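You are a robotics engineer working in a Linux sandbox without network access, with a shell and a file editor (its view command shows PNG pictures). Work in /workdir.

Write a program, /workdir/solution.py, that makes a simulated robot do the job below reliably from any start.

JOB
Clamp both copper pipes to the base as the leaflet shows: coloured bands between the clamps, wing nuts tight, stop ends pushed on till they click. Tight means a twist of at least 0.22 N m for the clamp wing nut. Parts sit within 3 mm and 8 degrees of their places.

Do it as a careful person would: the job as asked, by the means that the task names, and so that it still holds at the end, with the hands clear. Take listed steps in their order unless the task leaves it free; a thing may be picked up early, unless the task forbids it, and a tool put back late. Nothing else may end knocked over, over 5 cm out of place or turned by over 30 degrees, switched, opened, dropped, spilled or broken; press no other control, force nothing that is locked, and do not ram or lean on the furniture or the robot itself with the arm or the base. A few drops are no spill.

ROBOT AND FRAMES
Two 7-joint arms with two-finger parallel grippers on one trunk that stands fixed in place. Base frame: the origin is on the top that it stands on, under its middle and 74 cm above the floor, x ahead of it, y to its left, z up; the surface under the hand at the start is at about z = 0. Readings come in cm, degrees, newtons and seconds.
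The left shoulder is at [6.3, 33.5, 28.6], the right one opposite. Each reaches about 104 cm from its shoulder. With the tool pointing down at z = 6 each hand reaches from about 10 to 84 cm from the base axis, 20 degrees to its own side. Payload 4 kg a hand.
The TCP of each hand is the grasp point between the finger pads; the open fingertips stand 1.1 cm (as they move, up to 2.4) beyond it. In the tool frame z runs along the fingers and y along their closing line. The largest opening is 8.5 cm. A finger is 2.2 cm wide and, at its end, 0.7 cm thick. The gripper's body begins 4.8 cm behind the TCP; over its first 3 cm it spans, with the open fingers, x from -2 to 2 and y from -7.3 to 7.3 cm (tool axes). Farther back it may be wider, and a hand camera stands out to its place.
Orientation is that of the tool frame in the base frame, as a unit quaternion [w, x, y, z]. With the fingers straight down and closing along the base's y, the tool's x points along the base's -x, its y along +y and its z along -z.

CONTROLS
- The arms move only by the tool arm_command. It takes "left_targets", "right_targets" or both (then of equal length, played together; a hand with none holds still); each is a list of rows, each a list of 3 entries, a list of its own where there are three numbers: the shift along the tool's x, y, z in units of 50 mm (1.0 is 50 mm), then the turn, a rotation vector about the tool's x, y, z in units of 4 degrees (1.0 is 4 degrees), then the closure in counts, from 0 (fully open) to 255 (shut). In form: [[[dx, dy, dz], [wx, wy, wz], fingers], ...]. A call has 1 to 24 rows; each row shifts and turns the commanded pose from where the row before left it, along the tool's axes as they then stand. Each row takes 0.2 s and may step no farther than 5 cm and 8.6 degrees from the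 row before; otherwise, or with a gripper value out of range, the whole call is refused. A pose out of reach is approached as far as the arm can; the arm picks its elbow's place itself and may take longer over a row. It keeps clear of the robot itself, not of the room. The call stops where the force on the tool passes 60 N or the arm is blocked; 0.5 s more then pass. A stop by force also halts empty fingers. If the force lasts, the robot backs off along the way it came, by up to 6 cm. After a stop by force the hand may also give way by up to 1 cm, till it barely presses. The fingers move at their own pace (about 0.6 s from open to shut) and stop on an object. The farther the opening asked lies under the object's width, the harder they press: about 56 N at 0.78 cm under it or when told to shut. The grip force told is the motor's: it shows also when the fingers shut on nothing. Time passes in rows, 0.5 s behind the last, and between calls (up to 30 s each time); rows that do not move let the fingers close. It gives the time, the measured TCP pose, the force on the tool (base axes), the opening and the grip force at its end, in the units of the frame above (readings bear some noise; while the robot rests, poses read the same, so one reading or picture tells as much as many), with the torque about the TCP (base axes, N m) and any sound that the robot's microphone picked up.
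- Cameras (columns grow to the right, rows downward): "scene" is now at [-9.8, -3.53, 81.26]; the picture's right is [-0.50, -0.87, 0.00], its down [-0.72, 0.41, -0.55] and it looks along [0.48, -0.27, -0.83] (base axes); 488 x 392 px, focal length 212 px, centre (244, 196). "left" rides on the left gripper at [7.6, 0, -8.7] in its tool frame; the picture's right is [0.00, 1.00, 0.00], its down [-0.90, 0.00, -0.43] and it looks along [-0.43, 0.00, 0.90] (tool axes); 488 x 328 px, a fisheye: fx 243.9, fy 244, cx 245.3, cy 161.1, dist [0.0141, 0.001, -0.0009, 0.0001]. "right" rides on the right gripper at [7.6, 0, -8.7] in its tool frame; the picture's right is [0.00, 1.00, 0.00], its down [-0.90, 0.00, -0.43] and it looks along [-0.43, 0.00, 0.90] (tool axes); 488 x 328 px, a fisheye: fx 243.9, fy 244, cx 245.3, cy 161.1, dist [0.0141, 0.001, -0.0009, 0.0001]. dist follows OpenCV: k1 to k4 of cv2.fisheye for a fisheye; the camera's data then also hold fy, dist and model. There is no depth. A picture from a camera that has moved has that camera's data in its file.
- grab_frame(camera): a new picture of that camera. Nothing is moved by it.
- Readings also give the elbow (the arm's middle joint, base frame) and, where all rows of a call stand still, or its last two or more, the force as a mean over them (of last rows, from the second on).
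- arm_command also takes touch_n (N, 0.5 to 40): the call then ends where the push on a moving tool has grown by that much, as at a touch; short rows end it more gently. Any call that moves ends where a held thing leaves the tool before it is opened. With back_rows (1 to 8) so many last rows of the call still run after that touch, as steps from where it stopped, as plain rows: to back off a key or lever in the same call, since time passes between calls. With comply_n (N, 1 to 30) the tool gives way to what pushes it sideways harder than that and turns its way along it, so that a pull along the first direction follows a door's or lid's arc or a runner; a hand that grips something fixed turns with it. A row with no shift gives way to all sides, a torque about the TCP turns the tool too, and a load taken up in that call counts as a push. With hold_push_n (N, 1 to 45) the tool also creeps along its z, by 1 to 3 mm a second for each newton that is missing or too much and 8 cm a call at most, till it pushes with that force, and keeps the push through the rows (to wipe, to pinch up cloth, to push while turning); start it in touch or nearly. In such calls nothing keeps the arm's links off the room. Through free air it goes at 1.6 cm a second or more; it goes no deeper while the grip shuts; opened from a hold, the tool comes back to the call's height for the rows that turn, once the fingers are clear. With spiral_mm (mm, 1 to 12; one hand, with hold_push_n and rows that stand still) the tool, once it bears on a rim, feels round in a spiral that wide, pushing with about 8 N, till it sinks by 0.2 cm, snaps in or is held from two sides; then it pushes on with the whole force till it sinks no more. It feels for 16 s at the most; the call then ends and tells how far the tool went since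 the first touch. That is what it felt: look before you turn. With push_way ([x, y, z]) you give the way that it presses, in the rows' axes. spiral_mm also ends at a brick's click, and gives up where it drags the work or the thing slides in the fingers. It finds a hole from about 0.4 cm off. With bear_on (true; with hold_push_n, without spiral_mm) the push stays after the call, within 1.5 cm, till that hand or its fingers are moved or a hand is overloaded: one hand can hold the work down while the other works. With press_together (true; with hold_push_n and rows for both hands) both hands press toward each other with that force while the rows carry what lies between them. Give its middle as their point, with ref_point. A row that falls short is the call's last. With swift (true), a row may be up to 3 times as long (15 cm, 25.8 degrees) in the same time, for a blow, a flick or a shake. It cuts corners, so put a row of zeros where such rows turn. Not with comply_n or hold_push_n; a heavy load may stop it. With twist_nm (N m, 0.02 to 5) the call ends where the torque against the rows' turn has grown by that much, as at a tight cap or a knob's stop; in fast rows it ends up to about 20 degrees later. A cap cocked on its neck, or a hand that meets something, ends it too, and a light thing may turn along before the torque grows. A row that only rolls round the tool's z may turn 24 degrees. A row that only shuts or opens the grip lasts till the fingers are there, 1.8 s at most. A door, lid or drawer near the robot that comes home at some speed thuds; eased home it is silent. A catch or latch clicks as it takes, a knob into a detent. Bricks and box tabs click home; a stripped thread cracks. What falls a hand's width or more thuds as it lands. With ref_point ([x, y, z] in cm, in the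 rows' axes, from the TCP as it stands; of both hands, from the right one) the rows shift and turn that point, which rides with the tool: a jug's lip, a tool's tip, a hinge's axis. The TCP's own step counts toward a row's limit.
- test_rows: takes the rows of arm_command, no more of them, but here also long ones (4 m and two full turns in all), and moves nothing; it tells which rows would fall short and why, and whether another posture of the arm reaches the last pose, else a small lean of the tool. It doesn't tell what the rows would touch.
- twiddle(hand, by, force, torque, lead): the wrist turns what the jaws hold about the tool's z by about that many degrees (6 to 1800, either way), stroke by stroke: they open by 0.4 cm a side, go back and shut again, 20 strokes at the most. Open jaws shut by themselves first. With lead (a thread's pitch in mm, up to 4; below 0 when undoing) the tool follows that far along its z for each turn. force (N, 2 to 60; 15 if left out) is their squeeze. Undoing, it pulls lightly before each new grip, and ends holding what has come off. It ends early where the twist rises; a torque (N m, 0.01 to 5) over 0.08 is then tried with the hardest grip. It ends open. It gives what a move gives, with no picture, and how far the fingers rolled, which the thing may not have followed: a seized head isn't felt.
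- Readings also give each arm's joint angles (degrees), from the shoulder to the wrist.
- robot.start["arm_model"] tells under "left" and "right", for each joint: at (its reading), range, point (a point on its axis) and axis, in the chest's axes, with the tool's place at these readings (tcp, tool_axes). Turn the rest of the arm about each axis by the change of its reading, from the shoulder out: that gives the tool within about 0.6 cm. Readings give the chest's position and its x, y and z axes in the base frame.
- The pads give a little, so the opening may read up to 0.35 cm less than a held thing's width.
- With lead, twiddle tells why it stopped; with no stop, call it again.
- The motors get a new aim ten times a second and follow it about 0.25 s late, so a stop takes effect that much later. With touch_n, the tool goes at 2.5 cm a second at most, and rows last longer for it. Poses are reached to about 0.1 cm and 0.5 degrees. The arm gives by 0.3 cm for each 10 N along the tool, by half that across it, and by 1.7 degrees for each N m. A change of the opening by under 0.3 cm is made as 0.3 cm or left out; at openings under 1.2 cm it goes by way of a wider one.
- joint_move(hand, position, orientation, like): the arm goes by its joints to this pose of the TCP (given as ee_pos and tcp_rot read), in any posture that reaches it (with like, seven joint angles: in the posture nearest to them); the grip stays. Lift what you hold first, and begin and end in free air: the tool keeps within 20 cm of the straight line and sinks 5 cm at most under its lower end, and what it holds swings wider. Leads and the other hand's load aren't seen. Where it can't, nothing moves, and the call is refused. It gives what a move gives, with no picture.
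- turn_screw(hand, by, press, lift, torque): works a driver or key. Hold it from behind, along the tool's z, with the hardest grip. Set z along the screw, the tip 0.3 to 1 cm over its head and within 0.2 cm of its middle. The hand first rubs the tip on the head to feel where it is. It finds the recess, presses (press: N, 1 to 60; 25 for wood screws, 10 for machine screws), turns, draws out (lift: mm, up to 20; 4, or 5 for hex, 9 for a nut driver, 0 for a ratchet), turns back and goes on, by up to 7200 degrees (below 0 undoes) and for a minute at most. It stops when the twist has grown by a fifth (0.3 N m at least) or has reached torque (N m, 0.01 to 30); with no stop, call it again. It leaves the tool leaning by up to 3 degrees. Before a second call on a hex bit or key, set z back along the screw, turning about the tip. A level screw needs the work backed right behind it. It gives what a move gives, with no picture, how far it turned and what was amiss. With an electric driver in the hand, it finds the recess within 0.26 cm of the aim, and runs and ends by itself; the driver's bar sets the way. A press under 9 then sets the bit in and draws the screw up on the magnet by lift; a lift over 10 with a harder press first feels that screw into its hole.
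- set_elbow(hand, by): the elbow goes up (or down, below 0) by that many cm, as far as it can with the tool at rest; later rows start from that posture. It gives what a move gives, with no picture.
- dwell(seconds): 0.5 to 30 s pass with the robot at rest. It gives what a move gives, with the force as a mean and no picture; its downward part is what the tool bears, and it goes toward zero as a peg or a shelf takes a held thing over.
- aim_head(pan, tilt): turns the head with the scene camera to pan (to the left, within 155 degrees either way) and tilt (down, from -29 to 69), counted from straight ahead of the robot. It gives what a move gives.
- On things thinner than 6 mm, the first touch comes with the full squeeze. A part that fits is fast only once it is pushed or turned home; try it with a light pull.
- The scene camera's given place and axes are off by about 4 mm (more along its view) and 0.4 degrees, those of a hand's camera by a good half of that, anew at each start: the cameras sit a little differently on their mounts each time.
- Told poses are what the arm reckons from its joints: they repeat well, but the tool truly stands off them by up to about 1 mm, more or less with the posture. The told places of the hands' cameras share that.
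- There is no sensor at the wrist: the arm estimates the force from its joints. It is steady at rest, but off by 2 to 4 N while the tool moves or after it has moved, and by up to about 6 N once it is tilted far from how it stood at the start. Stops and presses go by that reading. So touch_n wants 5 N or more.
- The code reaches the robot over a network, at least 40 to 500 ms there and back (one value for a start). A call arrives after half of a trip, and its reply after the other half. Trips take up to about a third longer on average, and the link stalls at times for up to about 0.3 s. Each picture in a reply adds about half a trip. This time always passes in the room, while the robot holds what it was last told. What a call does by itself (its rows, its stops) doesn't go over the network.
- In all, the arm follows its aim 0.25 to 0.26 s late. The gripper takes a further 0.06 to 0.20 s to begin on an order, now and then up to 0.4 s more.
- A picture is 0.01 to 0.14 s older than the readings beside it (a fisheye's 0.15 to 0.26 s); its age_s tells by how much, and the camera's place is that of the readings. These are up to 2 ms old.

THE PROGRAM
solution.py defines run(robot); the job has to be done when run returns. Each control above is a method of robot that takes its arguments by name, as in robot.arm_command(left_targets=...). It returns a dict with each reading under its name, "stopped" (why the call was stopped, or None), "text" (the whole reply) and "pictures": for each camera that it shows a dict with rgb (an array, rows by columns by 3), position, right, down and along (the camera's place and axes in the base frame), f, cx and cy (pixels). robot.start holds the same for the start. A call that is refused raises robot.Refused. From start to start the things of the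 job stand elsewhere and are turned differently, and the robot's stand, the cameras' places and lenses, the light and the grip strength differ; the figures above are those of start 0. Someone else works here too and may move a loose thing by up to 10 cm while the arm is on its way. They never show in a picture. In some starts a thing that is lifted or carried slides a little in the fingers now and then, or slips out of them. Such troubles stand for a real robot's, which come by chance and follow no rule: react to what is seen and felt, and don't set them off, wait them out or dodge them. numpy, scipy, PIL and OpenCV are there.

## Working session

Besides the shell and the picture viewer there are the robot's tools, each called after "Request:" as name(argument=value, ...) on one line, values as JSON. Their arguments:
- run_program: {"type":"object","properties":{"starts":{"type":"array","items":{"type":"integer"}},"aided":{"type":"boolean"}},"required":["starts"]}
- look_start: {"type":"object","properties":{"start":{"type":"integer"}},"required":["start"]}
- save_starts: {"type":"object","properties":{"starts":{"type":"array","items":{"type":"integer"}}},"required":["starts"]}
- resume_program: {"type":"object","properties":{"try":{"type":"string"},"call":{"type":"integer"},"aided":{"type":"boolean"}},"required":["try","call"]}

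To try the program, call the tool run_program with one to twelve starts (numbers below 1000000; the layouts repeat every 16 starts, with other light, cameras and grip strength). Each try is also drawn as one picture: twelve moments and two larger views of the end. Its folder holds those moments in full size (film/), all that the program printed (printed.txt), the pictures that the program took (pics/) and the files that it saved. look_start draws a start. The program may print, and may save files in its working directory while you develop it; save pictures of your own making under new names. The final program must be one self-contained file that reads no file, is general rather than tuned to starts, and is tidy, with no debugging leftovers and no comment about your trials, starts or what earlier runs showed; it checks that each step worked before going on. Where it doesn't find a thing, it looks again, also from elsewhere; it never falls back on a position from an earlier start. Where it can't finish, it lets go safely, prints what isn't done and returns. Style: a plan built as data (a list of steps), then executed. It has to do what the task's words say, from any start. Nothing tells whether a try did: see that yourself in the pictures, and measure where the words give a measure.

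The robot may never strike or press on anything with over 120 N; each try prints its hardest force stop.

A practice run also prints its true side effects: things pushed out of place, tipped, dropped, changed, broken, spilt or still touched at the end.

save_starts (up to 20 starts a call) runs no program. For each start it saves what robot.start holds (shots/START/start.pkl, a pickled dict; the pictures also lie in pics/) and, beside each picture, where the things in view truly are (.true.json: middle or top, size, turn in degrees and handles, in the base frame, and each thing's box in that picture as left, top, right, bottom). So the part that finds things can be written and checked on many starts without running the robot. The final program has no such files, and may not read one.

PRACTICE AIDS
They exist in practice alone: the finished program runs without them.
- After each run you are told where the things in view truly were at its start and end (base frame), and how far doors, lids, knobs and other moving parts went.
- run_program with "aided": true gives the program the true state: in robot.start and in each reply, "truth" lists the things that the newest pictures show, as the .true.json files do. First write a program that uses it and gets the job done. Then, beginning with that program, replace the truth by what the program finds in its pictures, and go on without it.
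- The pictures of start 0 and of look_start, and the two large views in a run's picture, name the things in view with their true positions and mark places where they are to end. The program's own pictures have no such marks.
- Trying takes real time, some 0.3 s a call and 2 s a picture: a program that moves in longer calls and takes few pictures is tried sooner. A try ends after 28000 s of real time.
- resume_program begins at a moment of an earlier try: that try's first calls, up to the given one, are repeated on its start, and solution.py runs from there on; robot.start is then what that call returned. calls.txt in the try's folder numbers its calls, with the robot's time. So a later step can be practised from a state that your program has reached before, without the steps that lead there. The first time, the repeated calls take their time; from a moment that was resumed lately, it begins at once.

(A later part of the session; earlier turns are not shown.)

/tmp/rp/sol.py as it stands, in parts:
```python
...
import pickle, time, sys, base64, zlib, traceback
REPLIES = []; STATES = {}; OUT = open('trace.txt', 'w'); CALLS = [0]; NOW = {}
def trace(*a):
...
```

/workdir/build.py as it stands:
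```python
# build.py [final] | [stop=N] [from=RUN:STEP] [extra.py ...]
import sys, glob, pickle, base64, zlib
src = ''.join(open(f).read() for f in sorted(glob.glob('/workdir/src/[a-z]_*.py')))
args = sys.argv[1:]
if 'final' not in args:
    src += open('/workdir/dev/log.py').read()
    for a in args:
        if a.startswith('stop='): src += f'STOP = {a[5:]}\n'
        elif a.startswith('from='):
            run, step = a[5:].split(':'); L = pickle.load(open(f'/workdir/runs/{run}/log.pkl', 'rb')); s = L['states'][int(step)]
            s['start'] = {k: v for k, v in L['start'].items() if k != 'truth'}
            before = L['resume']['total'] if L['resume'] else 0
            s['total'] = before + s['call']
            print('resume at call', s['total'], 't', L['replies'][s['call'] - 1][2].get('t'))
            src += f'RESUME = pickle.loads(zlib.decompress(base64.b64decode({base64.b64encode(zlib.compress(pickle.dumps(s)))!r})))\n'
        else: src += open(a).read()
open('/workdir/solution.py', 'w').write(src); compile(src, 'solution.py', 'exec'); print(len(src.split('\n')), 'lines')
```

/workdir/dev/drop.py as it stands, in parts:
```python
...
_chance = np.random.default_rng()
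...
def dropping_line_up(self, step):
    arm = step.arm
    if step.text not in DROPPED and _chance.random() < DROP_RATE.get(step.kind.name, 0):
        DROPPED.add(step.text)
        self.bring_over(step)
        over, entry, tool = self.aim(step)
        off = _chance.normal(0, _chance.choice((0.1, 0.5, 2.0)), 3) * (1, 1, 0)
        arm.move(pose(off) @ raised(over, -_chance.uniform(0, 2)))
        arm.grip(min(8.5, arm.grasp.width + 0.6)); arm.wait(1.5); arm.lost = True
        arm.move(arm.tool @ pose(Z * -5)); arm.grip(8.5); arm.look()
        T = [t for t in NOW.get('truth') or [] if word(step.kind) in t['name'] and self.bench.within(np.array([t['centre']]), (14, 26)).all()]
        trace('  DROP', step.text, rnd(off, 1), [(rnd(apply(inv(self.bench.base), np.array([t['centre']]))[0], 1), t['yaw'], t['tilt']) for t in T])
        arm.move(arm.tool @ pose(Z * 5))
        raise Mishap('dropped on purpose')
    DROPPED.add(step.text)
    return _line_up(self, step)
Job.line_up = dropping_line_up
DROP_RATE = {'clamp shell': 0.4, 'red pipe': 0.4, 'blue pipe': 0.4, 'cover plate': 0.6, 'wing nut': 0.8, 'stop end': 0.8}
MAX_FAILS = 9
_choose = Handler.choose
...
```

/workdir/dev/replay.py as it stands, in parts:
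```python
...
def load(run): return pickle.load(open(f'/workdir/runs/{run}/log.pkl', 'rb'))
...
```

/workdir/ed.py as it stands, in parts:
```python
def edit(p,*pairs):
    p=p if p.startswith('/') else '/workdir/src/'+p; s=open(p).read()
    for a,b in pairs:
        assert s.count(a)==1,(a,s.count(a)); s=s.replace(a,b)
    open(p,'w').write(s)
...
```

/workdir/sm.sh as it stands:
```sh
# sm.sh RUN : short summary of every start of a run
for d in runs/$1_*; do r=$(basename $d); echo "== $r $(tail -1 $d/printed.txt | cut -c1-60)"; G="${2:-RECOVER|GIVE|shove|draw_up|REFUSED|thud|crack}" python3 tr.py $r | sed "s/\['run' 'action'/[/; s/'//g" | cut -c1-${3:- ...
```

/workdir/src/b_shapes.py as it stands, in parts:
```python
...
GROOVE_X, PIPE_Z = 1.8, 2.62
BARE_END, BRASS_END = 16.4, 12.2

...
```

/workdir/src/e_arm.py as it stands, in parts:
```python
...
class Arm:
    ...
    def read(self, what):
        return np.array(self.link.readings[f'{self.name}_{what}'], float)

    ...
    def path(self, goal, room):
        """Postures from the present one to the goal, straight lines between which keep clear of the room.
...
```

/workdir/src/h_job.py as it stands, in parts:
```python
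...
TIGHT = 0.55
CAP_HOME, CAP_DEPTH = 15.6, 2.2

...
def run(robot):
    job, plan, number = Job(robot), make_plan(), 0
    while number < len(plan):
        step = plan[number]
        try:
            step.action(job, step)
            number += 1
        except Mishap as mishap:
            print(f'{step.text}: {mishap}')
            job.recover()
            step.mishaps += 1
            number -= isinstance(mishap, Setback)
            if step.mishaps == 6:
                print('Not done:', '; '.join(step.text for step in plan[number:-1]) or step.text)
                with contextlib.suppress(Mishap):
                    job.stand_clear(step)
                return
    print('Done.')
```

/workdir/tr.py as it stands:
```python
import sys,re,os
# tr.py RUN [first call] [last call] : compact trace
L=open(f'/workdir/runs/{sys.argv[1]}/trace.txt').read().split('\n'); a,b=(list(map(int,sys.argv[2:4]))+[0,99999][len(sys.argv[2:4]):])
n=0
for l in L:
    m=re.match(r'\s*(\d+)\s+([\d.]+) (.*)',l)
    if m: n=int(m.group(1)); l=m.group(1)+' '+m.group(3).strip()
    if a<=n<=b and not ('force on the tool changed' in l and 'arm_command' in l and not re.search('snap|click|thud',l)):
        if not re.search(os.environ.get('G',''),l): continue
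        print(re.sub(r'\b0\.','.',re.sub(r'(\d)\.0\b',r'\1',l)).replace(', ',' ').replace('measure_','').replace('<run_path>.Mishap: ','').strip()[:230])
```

```bash
cd /workdir; cat > e1.py <<'EOF'
from ed import *
edit('b_shapes.py',("BARE_END, BRASS_END = 16.4, 12.2","BARE_END, BRASS_END = 16.5, 12.1"))
edit('h_job.py',("CAP_HOME, CAP_DEPTH = 15.6, 2.2","CAP_HOME, CAP_DEPTH = 15.7, 2.2"),("step.mishaps == 6","step.mishaps == 8"))
edit('/workdir/dev/drop.py',("_chance.choice((0.1, 0.5, 2.0))","_chance.choice((0.3, 1.5, 3.0))"),
 ("< DROP_RATE.get(step.kind.name, 0):","< 0.8 and max(STATES) >= FIRST:"),
 ("DROP_RATE = {'clamp shell': 0.4, 'red pipe': 0.4, 'blue pipe': 0.4, 'cover plate': 0.6, 'wing nut': 0.8, 'stop end': 0.8}","FIRST = _chance.choice((1, 2, 4, 5, 6, 7, 8, 9, 10, 10, 12, 15))"),
 ("MAX_FAILS = 9","MAX_FAILS = 12"))
EOF
python3 e1.py; python3 build.py dev/drop.py
```

```text
2104 lines
```

Request:
run_program(starts=[0,1,2,3,4,5,6,7,8,9,12,13], aided=true)

```text
start 0: the program ran to its end; ended at 575 s after 302 calls; force stops 0; side effects: none; picture: runs/040_start0/film.png
truly, at the start (base frame, cm): clamp shell middle [12.1, -13.3, 0.9], turned 170.0 degrees; clamp shell middle [21.2, 11.6, 0.9], turned -66.0 degrees; clamp cover plate middle [28.6, 2.2, 0.5], turned -2.0 degrees; clamp shell middle [33.4, -55.0, 0.9], turned -123.0 degrees; clamp shell middle [15.3, -42.8, 0.9], turned -63.0 degrees; clamp cover plate middle [20.8, -18.2, 0.5], turned 31.0 degrees; red banded pipe middle [45.6, -2.4, 1.9], turned -96.0 degrees; blue banded pipe middle [47.8, -38.0, 1.9], turned -110.0 degrees; clamp wing nut middle [34.5, 6.7, 0.6], turned -150.0 degrees; clamp wing nut middle [32.3, -43.1, 0.6], turned 5.0 degrees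; pipe stop end middle [14.6, -5.9, 1.5], turned 73.0 degrees; pipe stop end middle [17.3, -29.1, 1.5], turned 124.0 degrees; blue pipe holder middle [47.7, -38.3, 0.8], turned -110.0 degrees; red pipe holder middle [45.6, -2.1, 0.8], turned -96.0 degrees; grey parts bin middle [64.0, -66.0, 3.0], turned -90.0 degrees; pipe run leaflet middle [67.2, -21.6, 13.3], turned -94.0 degrees
truly, at the end (base frame, cm): clamp shell middle [32.9, -12.0, 1.7], turned 89.0 degrees; clamp shell middle [21.2, 11.6, 0.9], turned -66.0 degrees; clamp cover plate middle [19.0, 2.1, 0.5], turned -90.0 degrees; clamp shell middle [32.8, -23.9, 1.7], turned -90.0 degrees; clamp shell middle [15.3, -42.8, 0.9], turned -63.0 degrees; clamp cover plate middle [20.8, -18.2, 0.5], turned 31.0 degrees; red banded pipe middle [31.1, -15.8, 2.6], turned 167.0 degrees; blue banded pipe middle [37.8, -16.6, 1.9], turned -162.0 degrees; clamp wing nut middle [34.5, 6.7, 0.6], turned -150.0 degrees; clamp wing nut middle [32.3, -43.1, 0.6], turned 5.0 degrees; pipe stop end middle [14.6, -5.9, 1.5], turned 73.0 degrees; pipe stop end middle [17.3, -29.1, 1.5], turned 124.0 degrees; clamp base middle [32.8, -17.9, 2.8], turned -91.0 degrees; red pipe holder middle [45.7, -2.1, 0.8], turned -96.0 degrees; blue pipe holder middle [47.7, -38.3, 0.8], turned -110.0 degrees; pipe run leaflet middle [67.2, -21.6, 13.3], turned -94.0 degrees
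put a lower shell on stud 2: dropped on purpose
lay the blue pipe in the shells: dropped on purpose
dev: gave up

start 1: the program ran to its end; ended at 1179 s after 633 calls; force stops 0; side effects: none; picture: runs/040_start1/film.png
truly, at the start (base frame, cm): clamp shell middle [21.7, 44.3, 0.9], turned 112.0 degrees; clamp shell middle [14.7, 54.8, 0.9], turned -65.0 degrees; clamp cover plate middle [20.1, 18.8, 0.5], turned -159.0 degrees; clamp shell middle [29.5, 5.3, 0.9], turned 7.0 degrees; clamp shell middle [14.1, -10.2, 0.9], turned -67.0 degrees; clamp cover plate middle [55.4, 14.7, 0.5], turned 166.0 degrees; red banded pipe middle [46.3, 41.9, 1.9], turned -105.0 degrees; blue banded pipe middle [44.9, 2.6, 1.9], turned -87.0 degrees; clamp wing nut middle [33.3, 55.6, 0.6], turned 112.0 degrees; clamp wing nut middle [39.9, -18.6, 0.6], turned 36.0 degrees; pipe stop end middle [34.4, 40.7, 1.5], turned 116.0 degrees; pipe stop end middle [11.4, 15.7, 1.5], turned 116.0 degrees; blue pipe holder middle [44.9, 2.3, 0.8], turned -87.0 degrees; red pipe holder middle [46.4, 42.2, 0.8], turned -105.0 degrees; clamp base middle [33.0, 22.0, 2.8], turned -90.0 degrees; black parts bin middle [64.0, 70.0, 3.0], turned -90.0 degrees
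truly, at the end (base frame, cm): clamp shell middle [33.0, 27.9, 1.7], turned -90.0 degrees; clamp shell middle [33.0, 28.0, 3.5], turned 90.0 degrees; clamp cover plate middle [32.9, 15.9, 4.2], turned -91.0 degrees; clamp shell middle [32.9, 16.0, 3.5], turned 89.0 degrees; clamp cover plate middle [33.0, 28.0, 4.2], turned -91.0 degrees; red banded pipe middle [31.1, 24.2, 2.6], turned 180.0 degrees; blue banded pipe middle [34.7, 19.7, 2.6], turned 58.0 degrees; clamp wing nut middle [33.0, 15.9, 5.8], turned -134.0 degrees; clamp wing nut middle [33.3, 19.4, 3.2], turned -90.0 degrees; pipe stop end middle [52.2, 26.9, 1.5], turned -180.0 degrees; pipe stop end middle [11.4, 15.7, 1.5], turned 116.0 degrees; clamp base middle [32.9, 21.9, 2.8], turned -90.0 degrees; blue pipe holder middle [44.9, 2.3, 0.8], turned -87.0 degrees; red pipe holder middle [46.3, 42.3, 0.8], turned -105.0 degrees; pipe run leaflet middle [70.0, 11.6, 13.3], turned -89.0 degrees
start a wing nut on stud 1: dropped on purpose
dev: gave up

start 2: the program ran to its end; ended at 1252 s after 650 calls; force stops 0; side effects: none; picture: runs/040_start2/film.png
truly, at the start (base frame, cm): 
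truly, at the end (base frame, cm): clamp shell middle [28.1, 1.1, 1.7], turned -89.0 degrees; clamp shell middle [28.1, 1.2, 3.5], turned -90.0 degrees; clamp cover plate middle [28.0, 13.1, 4.3], turned 91.0 degrees; clamp shell middle [28.0, 13.1, 1.7], turned 91.0 degrees; clamp shell middle [28.0, 13.1, 3.5], turned 90.0 degrees; clamp cover plate middle [28.1, 1.1, 4.2], turned -89.0 degrees; red banded pipe middle [26.2, 9.2, 2.6], turned -120.0 degrees; blue banded pipe middle [29.9, 4.8, 2.6], turned 69.0 degrees; clamp wing nut middle [28.3, 7.3, 2.7], turned -91.0 degrees; clamp wing nut middle [28.2, 1.1, 5.8], turned -170.0 degrees; pipe stop end middle [16.2, 19.1, 1.5], turned 96.0 degrees; pipe stop end middle [13.6, -5.5, 1.5], turned 118.0 degrees; clamp base middle [28.1, 7.1, 2.8], turned -89.0 degrees; blue pipe holder middle [43.3, -11.6, 0.8], turned -77.0 degrees; red pipe holder middle [42.6, 26.0, 0.8], turned -95.0 degrees; pipe run leaflet middle [63.1, 3.2, 13.3], turned -90.0 degrees
start a wing nut on stud 1: dropped on purpose
start a wing nut on stud 1: stopped in row 5 (right hand): the held thing left the tool; the commanded pose is now the measured one
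dev: gave up

start 3: the program ran to its end; ended at 1759 s after 842 calls; force stops 0; side effects: none; picture: runs/040_start3/film.png
truly, at the start (base frame, cm): clamp shell middle [10.9, 14.7, 0.9], turned 4.0 degrees; clamp shell middle [22.1, 37.1, 0.9], turned -109.0 degrees; clamp cover plate middle [29.3, 56.5, 0.5], turned 93.0 degrees; clamp shell middle [24.9, -2.5, 0.9], turned -37.0 degrees; clamp shell middle [23.3, -15.6, 0.9], turned -51.0 degrees; clamp cover plate middle [4.6, -14.4, 0.5], turned 159.0 degrees; red banded pipe middle [40.4, 34.4, 1.9], turned -101.0 degrees; blue banded pipe middle [42.4, 0.3, 1.9], turned -81.0 degrees; clamp wing nut middle [33.3, 44.9, 0.6], turned 77.0 degrees; clamp wing nut middle [31.9, -0.3, 0.6], turned -114.0 degrees; pipe stop end middle [13.1, 25.9, 1.5], turned 112.0 degrees; pipe stop end middle [17.5, 0.6, 1.5], turned 94.0 degrees; blue pipe holder middle [42.5, 0.0, 0.8], turned -81.0 degrees; red pipe holder middle [40.5, 34.7, 0.8], turned -101.0 degrees; clamp base middle [28.0, 17.0, 2.8], turned -90.0 degrees; pipe run leaflet middle [61.3, 19.3, 13.3], turned -97.0 degrees
truly, at the end (base frame, cm): clamp shell middle [27.7, 22.8, 3.5], turned 86.0 degrees; clamp cover plate middle [21.4, 10.0, 2.7], turned -95.0 degrees; clamp shell middle [26.9, 10.9, 1.7], turned -94.0 degrees; clamp shell middle [26.9, 10.8, 3.5], turned 86.0 degrees; clamp cover plate middle [1.0, -11.1, 0.5], turned 39.0 degrees; red banded pipe middle [25.7, 19.2, 2.6], turned 176.0 degrees; blue banded pipe middle [29.0, 14.6, 2.6], turned 175.0 degrees; clamp wing nut middle [33.3, 44.9, 0.6], turned 77.0 degrees; clamp wing nut middle [43.2, 19.0, 0.6], turned -87.0 degrees; pipe stop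 end middle [13.1, 25.9, 1.5], turned 112.0 degrees; pipe stop end middle [17.5, 0.6, 1.5], turned 94.0 degrees; red pipe holder middle [40.5, 34.7, 0.8], turned -101.0 degrees; black parts bin middle [59.0, 65.0, 3.0], turned -90.0 degrees
put a cover plate on stud 1: stopped in row 4 (left hand): the held thing left the tool; the commanded pose is now the measured one
put a cover plate on stud 1: stopped in row 4 (left hand): the held thing left the tool; the commanded pose is now the measured one
put a cover plate on stud 1: dropped on purpose
put a cover plate on stud 1: the cover plate does not go to its place
put a cover plate on stud 1: the cover plate does not go to its place
put a cover plate on stud 1: the cover plate does not go to its place
put a cover plate on stud 1: stopped in row 4 (left hand): the held thing left the tool; the commanded pose is now the measured one
put a cover plate on stud 1: the cover plate does not go to its place
Not done: put a cover plate on stud 1; put a cover plate on stud 2; start a wing nut on stud 1; tighten the wing nut on stud 1; start a wing nut on stud 2; tighten the wing nut on stud 2; clear the way for the stop ends; push a stop end onto the red pipe; see the stop end home on the red pipe; push a stop end onto the blue pipe; see the stop end home on the blue pipe

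start 4: the program ran to its end; ended at 1261 s after 649 calls; force stops 0; side effects: none; picture: runs/040_start4/film.png
truly, at the start (base frame, cm): 
truly, at the end (base frame, cm): clamp shell middle [32.8, -24.0, 1.7], turned -90.0 degrees; clamp shell middle [32.9, -23.9, 3.5], turned -91.0 degrees; clamp cover plate middle [32.9, -23.9, 4.2], turned 88.0 degrees; clamp shell middle [33.0, -12.0, 1.7], turned -90.0 degrees; clamp shell middle [33.0, -12.0, 3.5], turned 89.0 degrees; clamp cover plate middle [33.0, -12.0, 4.3], turned -91.0 degrees; red banded pipe middle [31.1, -15.8, 2.6], turned -104.0 degrees; blue banded pipe middle [34.7, -20.1, 2.6], turned 77.0 degrees; clamp wing nut middle [41.2, -21.1, 1.1], turned 22.0 degrees; clamp wing nut middle [32.9, -24.0, 5.8], turned -74.0 degrees; pipe stop end middle [20.0, -5.9, 1.5], turned 90.0 degrees; pipe stop end middle [23.8, -32.3, 1.5], turned 105.0 degrees; blue pipe holder middle [48.5, -37.4, 0.8], turned -83.0 degrees
start a wing nut on stud 1: dropped on purpose
start a wing nut on stud 1: the wing nut cannot be taken as it lies
start a wing nut on stud 2: the wing nut cannot be taken as it lies
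start a wing nut on stud 2: the wing nut cannot be taken as it lies
start a wing nut on stud 2: the wing nut cannot be taken as it lies
start a wing nut on stud 2: the wing nut cannot be taken as it lies
start a wing nut on stud 2: the wing nut cannot be taken as it lies
start a wing nut on stud 2: the wing nut cannot be taken as it lies
start a wing nut on stud 2: the wing nut cannot be taken as it lies
start a wing nut on stud 2: the wing nut cannot be taken as it lies
Not done: start a wing nut on stud 2; tighten the wing nut on stud 2; clear the way for the stop ends; push a stop end onto the red pipe; see the stop end home on the red pipe; push a stop end onto the blue pipe; see the stop end home on the blue pipe

start 5: the program ran to its end; ended at 1128 s after 513 calls; force stops 0; side effects: none; picture: runs/040_start5/film.png
truly, at the start (base frame, cm): 
truly, at the end (base frame, cm): clamp shell middle [32.9, 27.9, 1.7], turned 90.0 degrees; clamp shell middle [33.0, 28.0, 3.5], turned 90.0 degrees; clamp cover plate middle [32.8, 20.1, 4.2], turned -89.0 degrees; clamp shell middle [32.9, 16.0, 1.7], turned -90.0 degrees; clamp shell middle [32.9, 15.9, 3.5], turned 90.0 degrees; clamp cover plate middle [33.0, 16.1, 4.3], turned -90.0 degrees; red banded pipe middle [31.1, 24.2, 2.6], turned -180.0 degrees; blue banded pipe middle [34.7, 19.7, 2.6], turned 176.0 degrees; clamp wing nut middle [27.8, 47.6, 0.6], turned -13.0 degrees; clamp wing nut middle [26.9, -16.1, 0.6], turned 18.0 degrees; pipe stop end middle [22.4, 37.2, 1.5], turned 123.0 degrees; pipe stop end middle [11.0, 19.4, 1.5], turned 92.0 degrees; pipe run leaflet middle [70.6, 31.6, 13.3], turned -90.0 degrees; blue pipe holder middle [43.4, 7.9, 0.8], turned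 -95.0 degrees; red pipe holder middle [49.6, 40.0, 0.8], turned -103.0 degrees; clamp base middle [33.0, 22.0, 2.8], turned -90.0 degrees
clear the way for the pipes: the fingers did not close on the cover plate as they should
clear the way for the pipes: the cover plate is not seen where it was
put an upper shell on stud 2: dropped on purpose
put a cover plate on stud 1: dropped on purpose
put a cover plate on stud 2: the cover plate is not seen where it was
put a cover plate on stud 2: the cover plate is not seen where it was
dev: gave up

start 6: the program ran to its end; ended at 1389 s after 726 calls; force stops 0; side effects: none; picture: runs/040_start6/film.png
truly, at the start (base frame, cm): clamp shell middle [13.8, -20.4, 0.9], turned 85.0 degrees; clamp shell middle [25.5, 13.4, 0.9], turned -96.0 degrees; clamp cover plate middle [8.9, -9.1, 0.5], turned -41.0 degrees; clamp shell middle [36.8, -42.7, 0.9], turned -91.0 degrees; clamp shell middle [23.0, -40.4, 0.9], turned -74.0 degrees; clamp cover plate middle [13.8, -45.0, 0.5], turned 110.0 degrees; red banded pipe middle [44.2, 1.2, 1.9], turned -87.0 degrees; blue banded pipe middle [47.4, -32.6, 1.9], turned -86.0 degrees; clamp wing nut middle [39.6, 23.2, 0.6], turned -77.0 degrees; clamp wing nut middle [23.4, -55.1, 0.6], turned 25.0 degrees; pipe stop end middle [32.6, -4.5, 1.5], turned 93.0 degrees; pipe stop end middle [33.5, -35.6, 1.5], turned 80.0 degrees; red pipe holder middle [44.1, 1.5, 0.8], turned -87.0 degrees; clamp base middle [33.0, -18.0, 2.8], turned -90.0 degrees; grey parts bin middle [64.0, -66.0, 3.0], turned -90.0 degrees; blue pipe holder middle [47.4, -32.9, 0.8], turned -86.0 degrees
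truly, at the end (base frame, cm): clamp shell middle [32.5, -12.1, 1.7], turned -89.0 degrees; clamp shell middle [32.6, -24.1, 3.5], turned -89.0 degrees; clamp cover plate middle [32.7, -24.0, 4.2], turned 90.0 degrees; clamp shell middle [32.6, -24.0, 1.7], turned 91.0 degrees; clamp shell middle [32.5, -12.1, 3.5], turned -89.0 degrees; clamp cover plate middle [32.6, -12.0, 4.2], turned -89.0 degrees; red banded pipe middle [30.8, -15.7, 2.6], turned 18.0 degrees; blue banded pipe middle [34.4, -20.2, 2.6], turned -151.0 degrees; clamp wing nut middle [32.7, -24.0, 5.8], turned -41.0 degrees; clamp wing nut middle [32.6, -12.0, 5.8], turned 121.0 degrees; pipe stop end middle [30.6, -2.2, 2.6], turned 24.0 degrees; pipe stop end middle [32.1, -58.4, 1.5], turned 101.0 degrees; blue pipe holder middle [47.4, -32.9, 0.8], turned -86.0 degrees; clamp base middle [32.6, -18.0, 2.8], turned -90.0 degrees; pipe run leaflet middle [65.4, -26.8, 13.3], turned -100.0 degrees; scrap tray middle [30.0, 86.0, 1.5], turned -90.0 degrees
push a stop end onto the blue pipe: dropped on purpose
dev: gave up

start 7: the program ran to its end; ended at 904 s after 498 calls; force stops 0; side effects: none; picture: runs/040_start7/film.png
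truly, at the start (base frame, cm): 
truly, at the end (base frame, cm): clamp shell middle [32.9, 27.6, 1.7], turned 90.0 degrees; clamp shell middle [32.8, 15.6, 3.5], turned 90.0 degrees; clamp cover plate middle [37.2, 56.1, 0.5], turned 0.0 degrees; clamp shell middle [32.8, 15.5, 1.7], turned -90.0 degrees; clamp shell middle [25.9, 16.2, 1.3], turned -96.0 degrees; clamp cover plate middle [37.7, -24.9, 0.5], turned 56.0 degrees; red banded pipe middle [31.0, 23.9, 2.6], turned 180.0 degrees; blue banded pipe middle [34.6, 19.4, 2.6], turned 180.0 degrees; clamp wing nut middle [22.9, 60.5, 0.6], turned -175.0 degrees; clamp wing nut middle [38.2, -4.6, 0.6], turned 112.0 degrees; pipe stop end middle [25.4, 38.2, 1.5], turned 71.0 degrees; pipe stop end middle [18.0, 15.0, 1.5], turned 102.0 degrees; clamp base middle [32.9, 21.6, 2.8], turned -90.0 degrees; blue pipe holder middle [46.8, 4.4, 0.8], turned -90.0 degrees; pipe run leaflet middle [60.9, 21.8, 13.3], turned -91.0 degrees; red pipe holder middle [46.6, 37.0, 0.8], turned -93.0 degrees
lay the blue pipe in the shells: dropped on purpose
put an upper shell on stud 1: dropped on purpose
put an upper shell on stud 1: the clamp shell does not go to its place
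dev: gave up

start 8: the program ran to its end; ended at 703 s after 370 calls; force stops 0; side effects: none; picture: runs/040_start8/film.png
truly, at the start (base frame, cm): 
truly, at the end (base frame, cm): clamp shell middle [33.0, -12.0, 1.7], turned 90.0 degrees; clamp shell middle [33.0, -24.1, 3.5], turned -90.0 degrees; clamp cover plate middle [27.7, -12.3, 2.8], turned -105.0 degrees; clamp shell middle [32.9, -24.1, 1.7], turned 90.0 degrees; clamp shell middle [33.0, -11.9, 3.5], turned 89.0 degrees; clamp cover plate middle [33.0, -24.1, 4.3], turned 90.0 degrees; red banded pipe middle [31.2, -15.9, 2.6], turned 8.0 degrees; blue banded pipe middle [34.8, -20.3, 2.6], turned 3.0 degrees; clamp wing nut middle [45.4, 18.2, 0.6], turned 164.0 degrees; clamp wing nut middle [25.5, -61.0, 0.6], turned -31.0 degrees; pipe stop end middle [15.4, -13.4, 1.5], turned 110.0 degrees; pipe stop end middle [16.9, -27.7, 1.5], turned 102.0 degrees; clamp base middle [33.0, -18.0, 2.8], turned -90.0 degrees; red pipe holder middle [44.2, -3.1, 0.8], turned -94.0 degrees; pipe run leaflet middle [63.1, -12.8, 13.3], turned -78.0 degrees; blue pipe holder middle [45.5, -37.0, 0.8], turned -90.0 degrees
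put an upper shell on stud 1: the fingers did not close on the clamp shell as they should
put an upper shell on stud 2: the clamp shell is not seen where it was
put a cover plate on stud 2: dropped on purpose
dev: gave up

start 9: the program ran to its end; ended at 1072 s after 533 calls; force stops 0; side effects: none; picture: runs/040_start9/film.png
truly, at the start (base frame, cm): clamp shell middle [26.6, 39.5, 0.9], turned -168.0 degrees; clamp shell middle [12.6, 49.8, 0.9], turned -124.0 degrees; clamp cover plate middle [53.0, 34.2, 0.5], turned 30.0 degrees; clamp shell middle [14.7, 26.2, 0.9], turned -45.0 degrees; clamp shell middle [11.5, -8.6, 0.9], turned -75.0 degrees; clamp cover plate middle [40.2, 3.6, 0.5], turned -171.0 degrees; red banded pipe middle [43.8, 40.4, 1.9], turned -94.0 degrees; blue banded pipe middle [50.9, 7.7, 1.9], turned -73.0 degrees; clamp wing nut middle [41.7, 66.8, 0.6], turned 160.0 degrees; clamp wing nut middle [33.2, -2.8, 0.6], turned -86.0 degrees; pipe stop end middle [18.6, 37.8, 1.5], turned 61.0 degrees; pipe stop end middle [17.1, 9.0, 1.5], turned 108.0 degrees; red pipe holder middle [43.8, 40.7, 0.8], turned -94.0 degrees; blue pipe holder middle [51.0, 7.4, 0.8], turned -73.0 degrees; clamp base middle [33.0, 22.0, 2.8], turned -90.0 degrees; pipe run leaflet middle [68.5, 22.7, 13.3], turned -92.0 degrees
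truly, at the end (base frame, cm): clamp shell middle [32.8, 16.0, 1.7], turned 91.0 degrees; clamp shell middle [32.9, 16.1, 3.5], turned 90.0 degrees; clamp cover plate middle [33.2, 12.9, 4.3], turned -92.0 degrees; clamp shell middle [32.7, 28.0, 1.7], turned -89.0 degrees; clamp shell middle [32.7, 28.1, 3.5], turned -90.0 degrees; clamp cover plate middle [32.9, 16.1, 4.3], turned -89.0 degrees; red banded pipe middle [31.0, 24.3, 2.6], turned -179.0 degrees; blue banded pipe middle [34.6, 19.9, 2.6], turned 177.0 degrees; clamp wing nut middle [33.2, -2.8, 0.6], turned -86.0 degrees; pipe stop end middle [18.2, 38.0, 1.5], turned 56.0 degrees; pipe stop end middle [16.1, 8.8, 1.5], turned 103.0 degrees; clamp base middle [32.8, 22.0, 2.8], turned -90.0 degrees; blue pipe holder middle [51.0, 7.4, 0.8], turned -73.0 degrees; red pipe holder middle [43.8, 40.7, 0.8], turned -94.0 degrees; pipe run leaflet middle [68.5, 22.7, 13.3], turned -92.0 degrees
lay the red pipe in the shells: dropped on purpose
put an upper shell on stud 1: dropped on purpose
put a cover plate on stud 1: dropped on purpose
dev: gave up

start 12: the program ran to its end; ended at 1298 s after 660 calls; force stops 0; side effects: none; picture: runs/040_start12/film.png
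truly, at the start (base frame, cm): 
truly, at the end (base frame, cm): clamp shell middle [27.9, 13.0, 1.7], turned 90.0 degrees; clamp shell middle [27.9, 13.1, 3.5], turned 90.0 degrees; clamp cover plate middle [27.9, 1.1, 4.2], turned -87.0 degrees; clamp shell middle [27.9, 1.0, 1.7], turned -90.0 degrees; clamp shell middle [27.9, 1.0, 3.5], turned 90.0 degrees; clamp cover plate middle [28.0, 13.0, 4.3], turned 90.0 degrees; red banded pipe middle [26.1, 9.2, 2.6], turned -1.0 degrees; blue banded pipe middle [29.7, 4.8, 2.6], turned 168.0 degrees; clamp wing nut middle [28.0, 1.0, 5.9], turned 163.0 degrees; clamp wing nut middle [28.5, -2.7, 3.1], turned 165.0 degrees; pipe stop end middle [20.2, 21.3, 1.5], turned 63.0 degrees; pipe stop end middle [12.0, -5.1, 1.5], turned 135.0 degrees; clamp base middle [28.0, 7.0, 2.8], turned -90.0 degrees; blue pipe holder middle [40.4, -14.5, 0.8], turned -100.0 degrees; red pipe holder middle [38.0, 25.0, 0.8], turned -86.0 degrees; pipe run leaflet middle [61.1, -5.5, 13.3], turned -90.0 degrees
start a wing nut on stud 1: dropped on purpose
dev: gave up

start 13: the program ran to its end; ended at 993 s after 557 calls; force stops 0; side effects: none; picture: runs/040_start13/film.png
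truly, at the start (base frame, cm): clamp shell middle [21.7, 19.9, 0.9], turned 75.0 degrees; clamp shell middle [9.1, 45.6, 0.9], turned -73.0 degrees; clamp cover plate middle [19.8, 44.8, 0.5], turned 149.0 degrees; clamp shell middle [27.6, 5.0, 0.9], turned -143.0 degrees; clamp shell middle [12.6, -7.3, 0.9], turned -63.0 degrees; clamp cover plate middle [37.4, -9.4, 0.5], turned -180.0 degrees; red banded pipe middle [43.3, 43.8, 1.9], turned -95.0 degrees; blue banded pipe middle [42.9, 4.9, 1.9], turned -88.0 degrees; clamp wing nut middle [31.2, 55.2, 1.1], turned -86.0 degrees; clamp wing nut middle [43.2, -14.2, 0.6], turned 3.0 degrees; pipe stop end middle [21.6, 34.1, 1.5], turned 71.0 degrees; pipe stop end middle [13.9, 12.6, 1.5], turned 101.0 degrees; blue pipe holder middle [43.0, 4.6, 0.8], turned -88.0 degrees; red pipe holder middle [43.3, 44.1, 0.8], turned -95.0 degrees; pipe run leaflet middle [62.7, 25.6, 13.3], turned -84.0 degrees; clamp base middle [33.0, 22.0, 2.8], turned -90.0 degrees
truly, at the end (base frame, cm): clamp shell middle [33.0, 28.0, 1.7], turned -90.0 degrees; clamp shell middle [33.1, 27.9, 3.5], turned 90.0 degrees; clamp cover plate middle [33.1, 27.9, 4.3], turned -90.0 degrees; clamp shell middle [33.0, 16.0, 1.7], turned -90.0 degrees; clamp shell middle [33.0, 16.1, 3.5], turned 89.0 degrees; clamp cover plate middle [33.1, 16.0, 4.2], turned -91.0 degrees; red banded pipe middle [31.2, 24.3, 2.6], turned 180.0 degrees; blue banded pipe middle [34.8, 19.7, 2.6], turned 65.0 degrees; clamp wing nut middle [37.9, 19.4, 1.9], turned -108.0 degrees; clamp wing nut middle [33.1, 16.0, 5.8], turned 101.0 degrees; pipe stop end middle [21.6, 34.1, 1.5], turned 71.0 degrees; pipe stop end middle [13.9, 12.6, 1.5], turned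 101.0 degrees; clamp base middle [33.1, 22.0, 2.8], turned -90.0 degrees; blue pipe holder middle [43.0, 4.6, 0.8], turned -88.0 degrees; pipe run leaflet middle [62.7, 25.6, 13.3], turned -84.0 degrees; red pipe holder middle [43.3, 44.1, 0.8], turned -95.0 degrees
start a wing nut on stud 1: dropped on purpose
dev: gave up
```

```bash
cd /workdir; sh sm.sh 040 'DROP' 230 | grep -v ==; echo; G='' python3 tr.py 040_start3 | awk '/STEP 8/{p=1} p' | cut -c1-150 | head -64
```

```text
125 DROP put a lower shell on stud 2 [-.1 .3 0] [([-.4 14.7 .9] 139 0) ([-.1 -6 1.7] -91 0)]
262 DROP lay the blue pipe in the shells [3.2 3.3 0] [([5 1.4 1.9] -162 90)]
433 DROP start a wing nut on stud 1 [-1.7 3.9 0] [([.4 -2.6 3.3] -88 56)]
459 DROP start a wing nut on stud 1 [.1 -.2 0] [([-6.1 21.1 .6] 89 113) ([.6 -9.9 3.2] 160 115)]
389 DROP start a wing nut on stud 1 [2 .9 0] [([2 -5 5.9] 0 0)]
425 DROP start a wing nut on stud 1 [-.3 1 0] [([.1 .2 2.7] -93 158)]
393 DROP put a cover plate on stud 1 [-1.6 .3 0] [([-5.3 -5.6 2.7] -90 38)]
442 DROP start a wing nut on stud 1 [5.1 .2 0] [([8.2 -3.1 1.1] 22 0)]
282 DROP put an upper shell on stud 2 [-2.1 -1.6 0] [([-.2 6 1.7] 90 0) ([-11.4 4.9 .9] 98 0) ([-.1 -5.9 1.7] -90 0) ([-.1 -5.9 3.5] 90 180)]
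418 DROP put a cover plate on stud 1 [0 .9 0] [([-.3 -1.7 4.2] -89 180)]
691 DROP push a stop end onto the blue pipe [-.1 0 0] [([-1.9 15.9 2.6] 24 90)]
216 DROP lay the blue pipe in the shells [-.9 .7 0] []
302 DROP put an upper shell on stud 1 [-.5 0 0] []
321 DROP put a cover plate on stud 2 [-5.4 -2.2 0] [([-5.4 5.8 2.9] -105 37) ([0 -6 4.4] 90 0)]
156 DROP lay the red pipe in the shells [-1.7 -1.4 0] [([-12.8 .7 1.2] 177 90)]
269 DROP put an upper shell on stud 1 [4 -2.9 0] [([.1 -6 1.7] 91 0) ([0 6 1.7] -89 0) ([7.1 -7.7 1.5] -64 10)]
463 DROP put a cover plate on stud 1 [-.1 -.2 0] [([.5 -9.1 4.6] -95 169) ([7.4 -18.4 .5] -171 0)]

330 STEP 8 put a cover plate on stud 1 cpu 86
330 choose plate [4.3 -14.4 .5] up[0 0 1] .91
334 inspect left plate [4.4 -14.4 .5] up[0 0 1] .94 moved [.1 .2] TRUE [4.6 -14.4 .5] 159 0
340 * arm_command stopped in row 4 (left hand): the held thing left the tool; the comman
340 RECOVER stopped in row 4 (left hand): the held thing left the tool; the commanded pose is now the measured one ['run' 'action' 'put_on' 'fetch' 't
343 STEP 8 put a cover plate on stud 1 cpu 88
347 search cover plate True
347 choose plate [3.2 -13.3 .5] up[0 0 1] .93
351 inspect left plate [3.2 -13.2 .5] up[0 0 1] .85 moved [.1 .1] TRUE [3.3 -13.3 .5] 118 0
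356 * arm_command stopped in row 4 (left hand): the held thing left the tool; the comman
356 RECOVER stopped in row 4 (left hand): the held thing left the tool; the commanded pose is now the measured one ['run' 'action' 'put_on' 'fetch' 't
359 STEP 8 put a cover plate on stud 1 cpu 91
369 search cover plate True
369 choose plate [29.2 56.4 .5] up[0 0 1] .91
376 inspect left plate [29.2 56.5 .5] up[0 0 1] .94 moved [.1 .1] TRUE [29.3 56.5 .5] 93 0
381 take left lean 15 open 7.49 q[-57 27 -4 113 -9 52 148] final
386 held [-.13 -.03 -.1][0 0 0] s0.96 at [27.94 10.71 10.55] TRUE [28 10.9 10.5] -90 0
386 base [-.02 .03 -.12][0 0 .1] s0.98 at [27.91 16.94 .01]
393 DROP put a cover plate on stud 1 [-1.6 .3 0] [([-5.3 -5.6 2.7] -90 38)]
394 RECOVER dropped on purpose ['run' 'action' 'put_on' 'feel_in' 'dropping_line_up']
397 STEP 8 put a cover plate on stud 1 cpu 95
399 base [-.01 0 0][0 0 0] s0.9 at [27.9 16.94 .01]
399 fitted False [0 0 0][0 0 0] s0.81 TRUE [22.6 11.3 2.7] -90 38
403 base [.01 .03 -.02][0 0 0] s0.95 at [27.91 16.97 -.01]
403 fitted False [0 0 0][0 0 0] s0.83 TRUE [22.6 11.3 2.7] -90 38
407 base [-.04 -.02 -.02][0 0 0] s0.91 at [27.87 16.96 -.02]
407 fitted False [0 0 0][0 0 0] s0.79 TRUE [22.6 11.3 2.7] -90 38
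411 base [.08 -.04 .02][0 0 -.1] s0.88 at [27.95 16.91 0]
411 fitted False [0 0 0][0 0 0] s0.64 TRUE [22.6 11.3 2.7] -90 38
432 search cover plate False cpu 8
432 choose plate [3.4 -12.5 .5] up[0 0 1] .93 cpu 8
437 inspect left plate [3.3 -12.7 .5] up[0 0 1] .88 moved [.1 .3] TRUE [3.4 -12.7 .5] 119 0
442 take left lean 0 open 7.49 q[93 33 0 100 0 47 -32] final
446 held [-.12 -.05 -.09][.1 0 -.1] s0.99 at [27.89 10.83 10.55] TRUE [27.9 11 10.5] -90 0
446 base [-.04 .03 .04][0 0 0] s0.92 at [27.9 16.95 .03]
451 held [0 .04 0][.1 0 -.1] s0.99 at [27.92 10.92 6.73] TRUE [27.9 11.1 6.7] -90 0
451 base [.01 .02 .05][0 0 0] s0.93 at [27.91 16.96 .08]
460 held [0 0 0][-.1 0 .1] s0.99 at [27.91 10.97 10.47] TRUE [27.9 11.1 10.4] -90 0
460 base [-.24 -.09 -.06][0 0 -1.3] s0.93 at [27.67 16.87 .02]
465 held [0 -.04 0][.2 0 -.2] s0.96 at [27.53 10.87 6.7] TRUE [27.6 11 6.6] -91 0
465 base [.01 .03 .06][0 0 0] s0.95 at [27.68 16.9 .09]
473 held [0 .01 0][-.3 0 .3] s0.99 at [27.59 10.89 10.5] TRUE [27.6 11 10.4] -92 0
473 base [-.01 .01 -.05][0 0 -.1] s0.93 at [27.66 16.91 .03]
482 held [.01 0 0][-.1 0 .1] s0.98 at [27.54 10.96 6.74] TRUE [27.6 11.1 6.7] -91 0
482 base [.01 .02 .04][0 0 0] s0.96 at [27.68 16.93 .07]
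486 * arm_command stopped in row 1 (left hand): it sank and bears again or is held from
490 held [-.02 0 -.01][.1 0 -.1] s0.99 at [27.52 10.92 10.53] TRUE [27.6 11.1 10.5] -91 0
490 base [-.1 -.13 -.05][0 0 -.6] s0.94 at [27.57 16.8 .02]
497 held [.01 0 .01][-.1 0 .1] s0.98 at [27.38 10.83 6.74] TRUE [27.4 11 6.7] -92 0
497 base [.02 .02 .04][0 0 0] s0.97 at [27.59 16.82 .07]
502 RECOVER the cover plate does not go to its place ['run' 'action' 'put_on' 'feel_in']
511 set_down plate [3.3 -12.7 .5] up[0 0 1] .70
511 STEP 8 put a cover plate on stud 1 cpu 129
516 base [-.02 .06 0][0 0 -.3] s0.98 at [27.57 16.88 .06]
516 fitted False [0 0 0][0 0 0] s0.81 TRUE [22.1 10.8 2.7] -92 37
520 base [-.05 -.01 -.08][0 0 0] s0.93 at [27.53 16.87 -.02]
520 fitted False [0 0 0][0 0 0] s0.82 TRUE [22.1 10.8 2.7] -92 37
524 base [.04 -.05 .03][0 0 0] s0.87 at [27.56 16.81 .01]
524 fitted False [0 0 0][0 0 0] s0.61 TRUE [22.1 10.8 2.7] -92 37
524 choose plate [3.3 -12.7 .5] up[0 0 1] .70
528 inspect left plate [3.3 -12.9 .5] up[0 0 1] .91 moved [.2 0] TRUE [3.4 -12.9 .5] 119 0
533 take left lean 0 open 7.49 q[93 33 -1 100 1 48 -33] final
537 held [-.09 -.05 -.07][.1 0 -.1] s0.99 at [27.31 10.73 10.55] TRUE [27.4 10.9 10.5] -92 0
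537 base [-.02 .08 -.01][0 0 0] s0.92 at [27.55 16.89 .01]
```

```bash
cd /workdir; G='' python3 tr.py 040_start4 | awk '/DROP/{p=1} p' | cut -c1-170 | grep -v 'base \[' | head -32; echo; G='' python3 tr.py 040_start7 | awk '/STEP 6/{p=1} p' | cut -c1-170 | head -40; G='RECOVER|take|held|STEP' python3 tr.py 040_start2 | awk '/DROP|STEP 10/{p=1} p' | cut -c1-200 | head -14
```

```text
442 DROP start a wing nut on stud 1 [5.1 .2 0] [([8.2 -3.1 1.1] 22 0)]
443 RECOVER dropped on purpose ['run' 'action' 'start_nut' 'feel_in' 'dropping_line_up']
446 STEP 10 start a wing nut on stud 1 cpu 116
448 fitted False [0 0 0][0 0 0] s0.49 TRUE [41.2 -21.1 1.1] 22 0
456 fitted False [0 0 0][0 0 0] s0.41 TRUE [41.2 -21.1 1.1] 22 0
460 fitted False [0 0 0][0 0 0] s0.52 TRUE [41.2 -21.1 1.1] 22 0
464 fitted False [0 0 0][0 0 0] s0.36 TRUE [41.2 -21.1 1.1] 22 0
468 search wing nut True
468 choose nut [41.2 -21.2 0] up[0 0 1] .80
471 inspect right nut [41.1 -21.2 0] up[0 0 1] .77 moved [.1 .4] TRUE [41.2 -21.1 1.1] 22 0
471 RECOVER the wing nut cannot be taken as it lies ['run' 'action' 'start_nut' 'fetch' 'take']
473 STEP 10 start a wing nut on stud 1 cpu 126
475 fitted False [0 0 0][0 0 0] s0.56 TRUE [41.2 -21.1 1.1] 22 0
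479 fitted False [0 0 0][0 0 0] s0.38 TRUE [41.2 -21.1 1.1] 22 0
483 fitted False [0 0 0][0 0 0] s0.51 TRUE [41.2 -21.1 1.1] 22 0
487 fitted False [0 0 0][0 0 0] s0.42 TRUE [41.2 -21.1 1.1] 22 0
487 choose nut [36.6 -50.7 1] up[-.9 0 -.4] .92
491 inspect right nut [36.7 -50.6 1] up[-.9 0 -.4] .91 moved [.1 .1] TRUE [37.4 -49.7 .6] 141 113
496 take right lean 40 open 3.88 q[0 38 1 106 32 67 31] stage [16 7 0]
498 held [-.07 .04 -.05][-.2 0 .2] s0.87 at [36.69 -50.67 11.08] TRUE [37.4 -49.8 10.6] 141 113
505 set_down nut [16 7 0] up[0 0 1] .70
509 inspect right nut [16.2 6.9 0] up[0 0 1] .80 moved [.2 .2] TRUE [16.2 7 1.1] -90 0
514 take right lean 0 open 3.88 q[76 27 0 108 0 45 105] final
518 held [-.1 -.07 -.07][.5 0 -.7] s0.94 at [32.95 -24.14 10.05] TRUE [32.9 -24 11.1] -135 1
527 held [.1 .02 -.13][-.2 1.7 .5] s0.94 at [32.77 -23.88 6.46] TRUE [32.8 -23.8 7.3] -136 0
529 feel_in [.04 -.09 .04][.2 -.3 -.3] F[-1 -3 0] q[19 21 0 135 3 23 112] cpu 5
535 STEP 11 tighten the wing nut on stud 1 cpu 144
593 * arm_command stopped in row 16 (left hand): the torque grew by the amount asked; th
598 draw_up True free -.04 .23 .18 .09 .1 .52 o1.68 q[57 57 -19 60 18 65 28]
603 fitted True [-.23 -.09 0][0 0 35.2] s0.88 TRUE [32.9 -24 5.8] -74 0
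603 STEP 12 start a wing nut on stud 2 cpu 147
603 choose nut [41.1 -21.2 0] up[0 0 1] .63

280 STEP 6 put an upper shell on stud 1 cpu 81
280 choose shell [26.3 -2.6 .9] up[0 0 -1] .96
287 inspect right shell [26.3 -2.8 .9] up[0 0 -1] .98 moved [.2 .2]
292 take right lean 0 open 6.69 q[38 25 -24 117 15 41 2] final
295 held [-.07 .1 -.05][-.2 0 .2] s0.98 at [32.87 15.64 10.93]
295 base [.29 .05 .04][0 0 -.2] s0.98 at [33.08 21.78 .01]
302 DROP put an upper shell on stud 1 [-.5 0 0] []
303 RECOVER dropped on purpose ['run' 'action' 'put_on' 'feel_in' 'dropping_line_up']
306 STEP 6 put an upper shell on stud 1 cpu 85
308 base [-.02 .01 -.03][0 0 0] s0.91 at [33.06 21.79 -.02]
308 fitted False [0 0 0][0 0 0] s0.49
316 base [-.18 -.04 .07][0 0 .2] s0.94 at [32.88 21.74 .05]
316 fitted False [0 0 0][0 0 0] s0.45
320 base [-.05 0 -.09][0 0 0] s0.92 at [32.84 21.74 -.04]
320 fitted False [0 0 0][0 0 0] s0.48
324 base [0 -.02 .05][0 0 -.1] s0.81 at [32.84 21.72 .01]
324 fitted False [0 0 0][0 0 0] s0.38
336 search clamp shell False cpu 5
336 choose shell [24.7 46.3 .9] up[0 0 -1] .95 cpu 5
342 inspect left shell [24.7 46.1 .9] up[0 0 -1] .97 moved [.2 .3]
347 take left lean 30 open 6.69 q[-44 30 1 116 -8 64 -7] final
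352 held [-.17 .1 -.12][0 0 0] s0.88 at [32.74 15.81 11.08] TRUE [32.9 15.6 11] 90 180
352 base [0 -.08 .12][0 0 .2] s0.77 at [32.84 21.65 .14]
360 held [.02 .02 .01][.2 0 -.2] s0.88 at [32.84 15.63 7.18] TRUE [33 15.4 7.1] 90 180
360 base [-.01 -.03 -.02][0 0 0] s0.71 at [32.83 21.62 .12]
367 * arm_command stopped in row 1 (left hand): it sank and bears again or is held from
371 held [-.01 .01 -.01][-.1 0 .2] s0.93 at [32.84 15.63 10.95] TRUE [33 15.4 10.9] 90 180
371 base [.02 .23 0][0 0 -.1] s0.78 at [32.85 21.86 .11]
380 held [-.01 0 0][-.1 0 .1] s0.89 at [32.85 15.92 7.23] TRUE [33 15.7 7.2] 90 179
380 base [-.03 -.22 .01][0 0 0] s0.72 at [32.82 21.63 .12]
383 * arm_command stopped in row 1 (left hand): it sank and bears again or is held from
387 held [0 -.02 0][0 0 0] s0.95 at [32.82 15.65 10.91] TRUE [33 15.5 10.8] 90 180
387 base [.02 .03 -.03][0 0 .1] s0.77 at [32.85 21.66 .09]
396 held [.01 .02 .01][-.1 0 .1] s0.91 at [32.79 15.7 7.21] TRUE [33 15.5 7.1] 90 180
396 base [-.03 -.03 .01][0 0 .1] s0.79 at [32.81 21.63 .11]
399 * arm_command stopped in row 1 (left hand): it sank and bears again or is held from
403 held [0 -.03 0][.2 0 -.3] s0.91 at [32.8 15.65 10.91] TRUE [33 15.5 10.8] 90 180
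403 base [.04 .03 .02][0 0 -.2] s0.79 at [32.85 21.65 .13]
412 held [-.02 .01 -.01][0 0 0] s0.92 at [32.79 15.61 7.24] TRUE [33 15.4 7.2] 90 180
412 base [-.02 -.03 .01][0 0 .1] s0.7 at [32.83 21.62 .13]
362 STEP 10 start a wing nut on stud 1 cpu 97
377 take right lean 40 open 3.88 q[37 71 -80 100 108 53 -61] stage [10 8 1]
379 held [.01 -.01 0][1.4 0 -2.2] s0.84 at [18 34.26 10.98] TRUE [17.9 33.4 10.6] 1 113
396 take right lean 40 open 3.88 q[70 53 -2 72 -15 92 -22] stage [10 8 0] cpu 4
398 held [.18 .03 -.41][-.3 -2.3 .8] s0.79 at [10.2 7.88 11.24] TRUE [10.7 8.4 10.6] 135 113
415 take right lean 0 open 3.88 q[85 27 0 109 0 44 -39] final
418 held [.03 -.01 .02][0 0 0] s0.86 at [27.89 .95 9.94] TRUE [27.9 1 11.1] 45 1
426 RECOVER dropped on purpose ['run' 'action' 'start_nut' 'feel_in' 'dropping_line_up']
429 STEP 10 start a wing nut on stud 1 cpu 113
492 * arm_command stopped in row 5 (right hand): the held thing left the tool; the comma
492 RECOVER stopped in row 5 (right hand): the held thing left the tool; the commanded pose is now the measured one ['run' 'action' 'start_nut' 'fetch' 'take' 'lift' 'move' 'play' 'send']
495 STEP 10 start a wing nut on stud 1 cpu 128
540 take right lean 40 open 3.88 q[-39 26 -4 137 -43 49 -20] stage [45 9 0] cpu 3
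542 held [-.05 .05 -.04][-.5 0 .7] s0.91 at [29.14 -27.04 11.1] TRUE [29.2 -27.9 10.6] -2 113
```

```bash
cd /workdir; cat > dev/t32.py <<'EOF'
import sys,re; sys.path.insert(0,'/workdir/dev')
from replay import *
n=0;grabs=0
for d in sorted(glob.glob('/workdir/runs/0[2-9]*/log.pkl')):
    run=d.split('/')[-2]
    try: L=load(run)
    except Exception: continue
    if not L.get('states'): continue
    base=L['states'][max(L['states'])]['base']
    if base is None: continue
    tr=open(d.replace('log.pkl','trace.txt')).read(); grabs+=tr.count('  take '); n+=1
    for i,(c,k,r) in enumerate(L['replies']):
        if isinstance(r,dict) and 'left the tool' in str(r.get('stopped')):
            h='left' if '(left' in r['stopped'] else 'right'; p=np.array(r[h+'_ee_pos']); print(run,i+1,c,'from base',(p-base[:3,3]).round(0).tolist())
print(n,'runs',grabs,'takes')
EOF
python3 dev/t32.py
```

```text
Traceback (most recent call last):
  File "/workdir/dev/t32.py", line 8, in <module>
    if not L.get('states'): continue
           ^^^^^
AttributeError: 'list' object has no attribute 'get'
```

```bash
cd /workdir; sed -i "s/if not L.get('states')/if not isinstance(L,dict) or not L.get('states')/" dev/t32.py; python3 dev/t32.py
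```

```text
028_start0 320 arm_command from base [-12.0, 0.0, 12.0]
032_start106 201 arm_command from base [12.0, -18.0, 13.0]
032_start107 150 arm_command from base [2.0, -18.0, 12.0]
033_start113 207 arm_command from base [12.0, -17.0, 12.0]
035_start106 416 arm_command from base [-20.0, 17.0, 5.0]
035_start126 160 arm_command from base [3.0, -18.0, 13.0]
037_start128 165 arm_command from base [12.0, 13.0, 13.0]
039_start146 484 arm_command from base [-15.0, 2.0, 11.0]
040_start2 492 arm_command from base [1.0, -33.0, 11.0]
040_start3 340 arm_command from base [-24.0, -31.0, 12.0]
040_start3 356 arm_command from base [-25.0, -30.0, 11.0]
040_start3 722 arm_command from base [-25.0, -30.0, 12.0]
62 runs 807 takes
```

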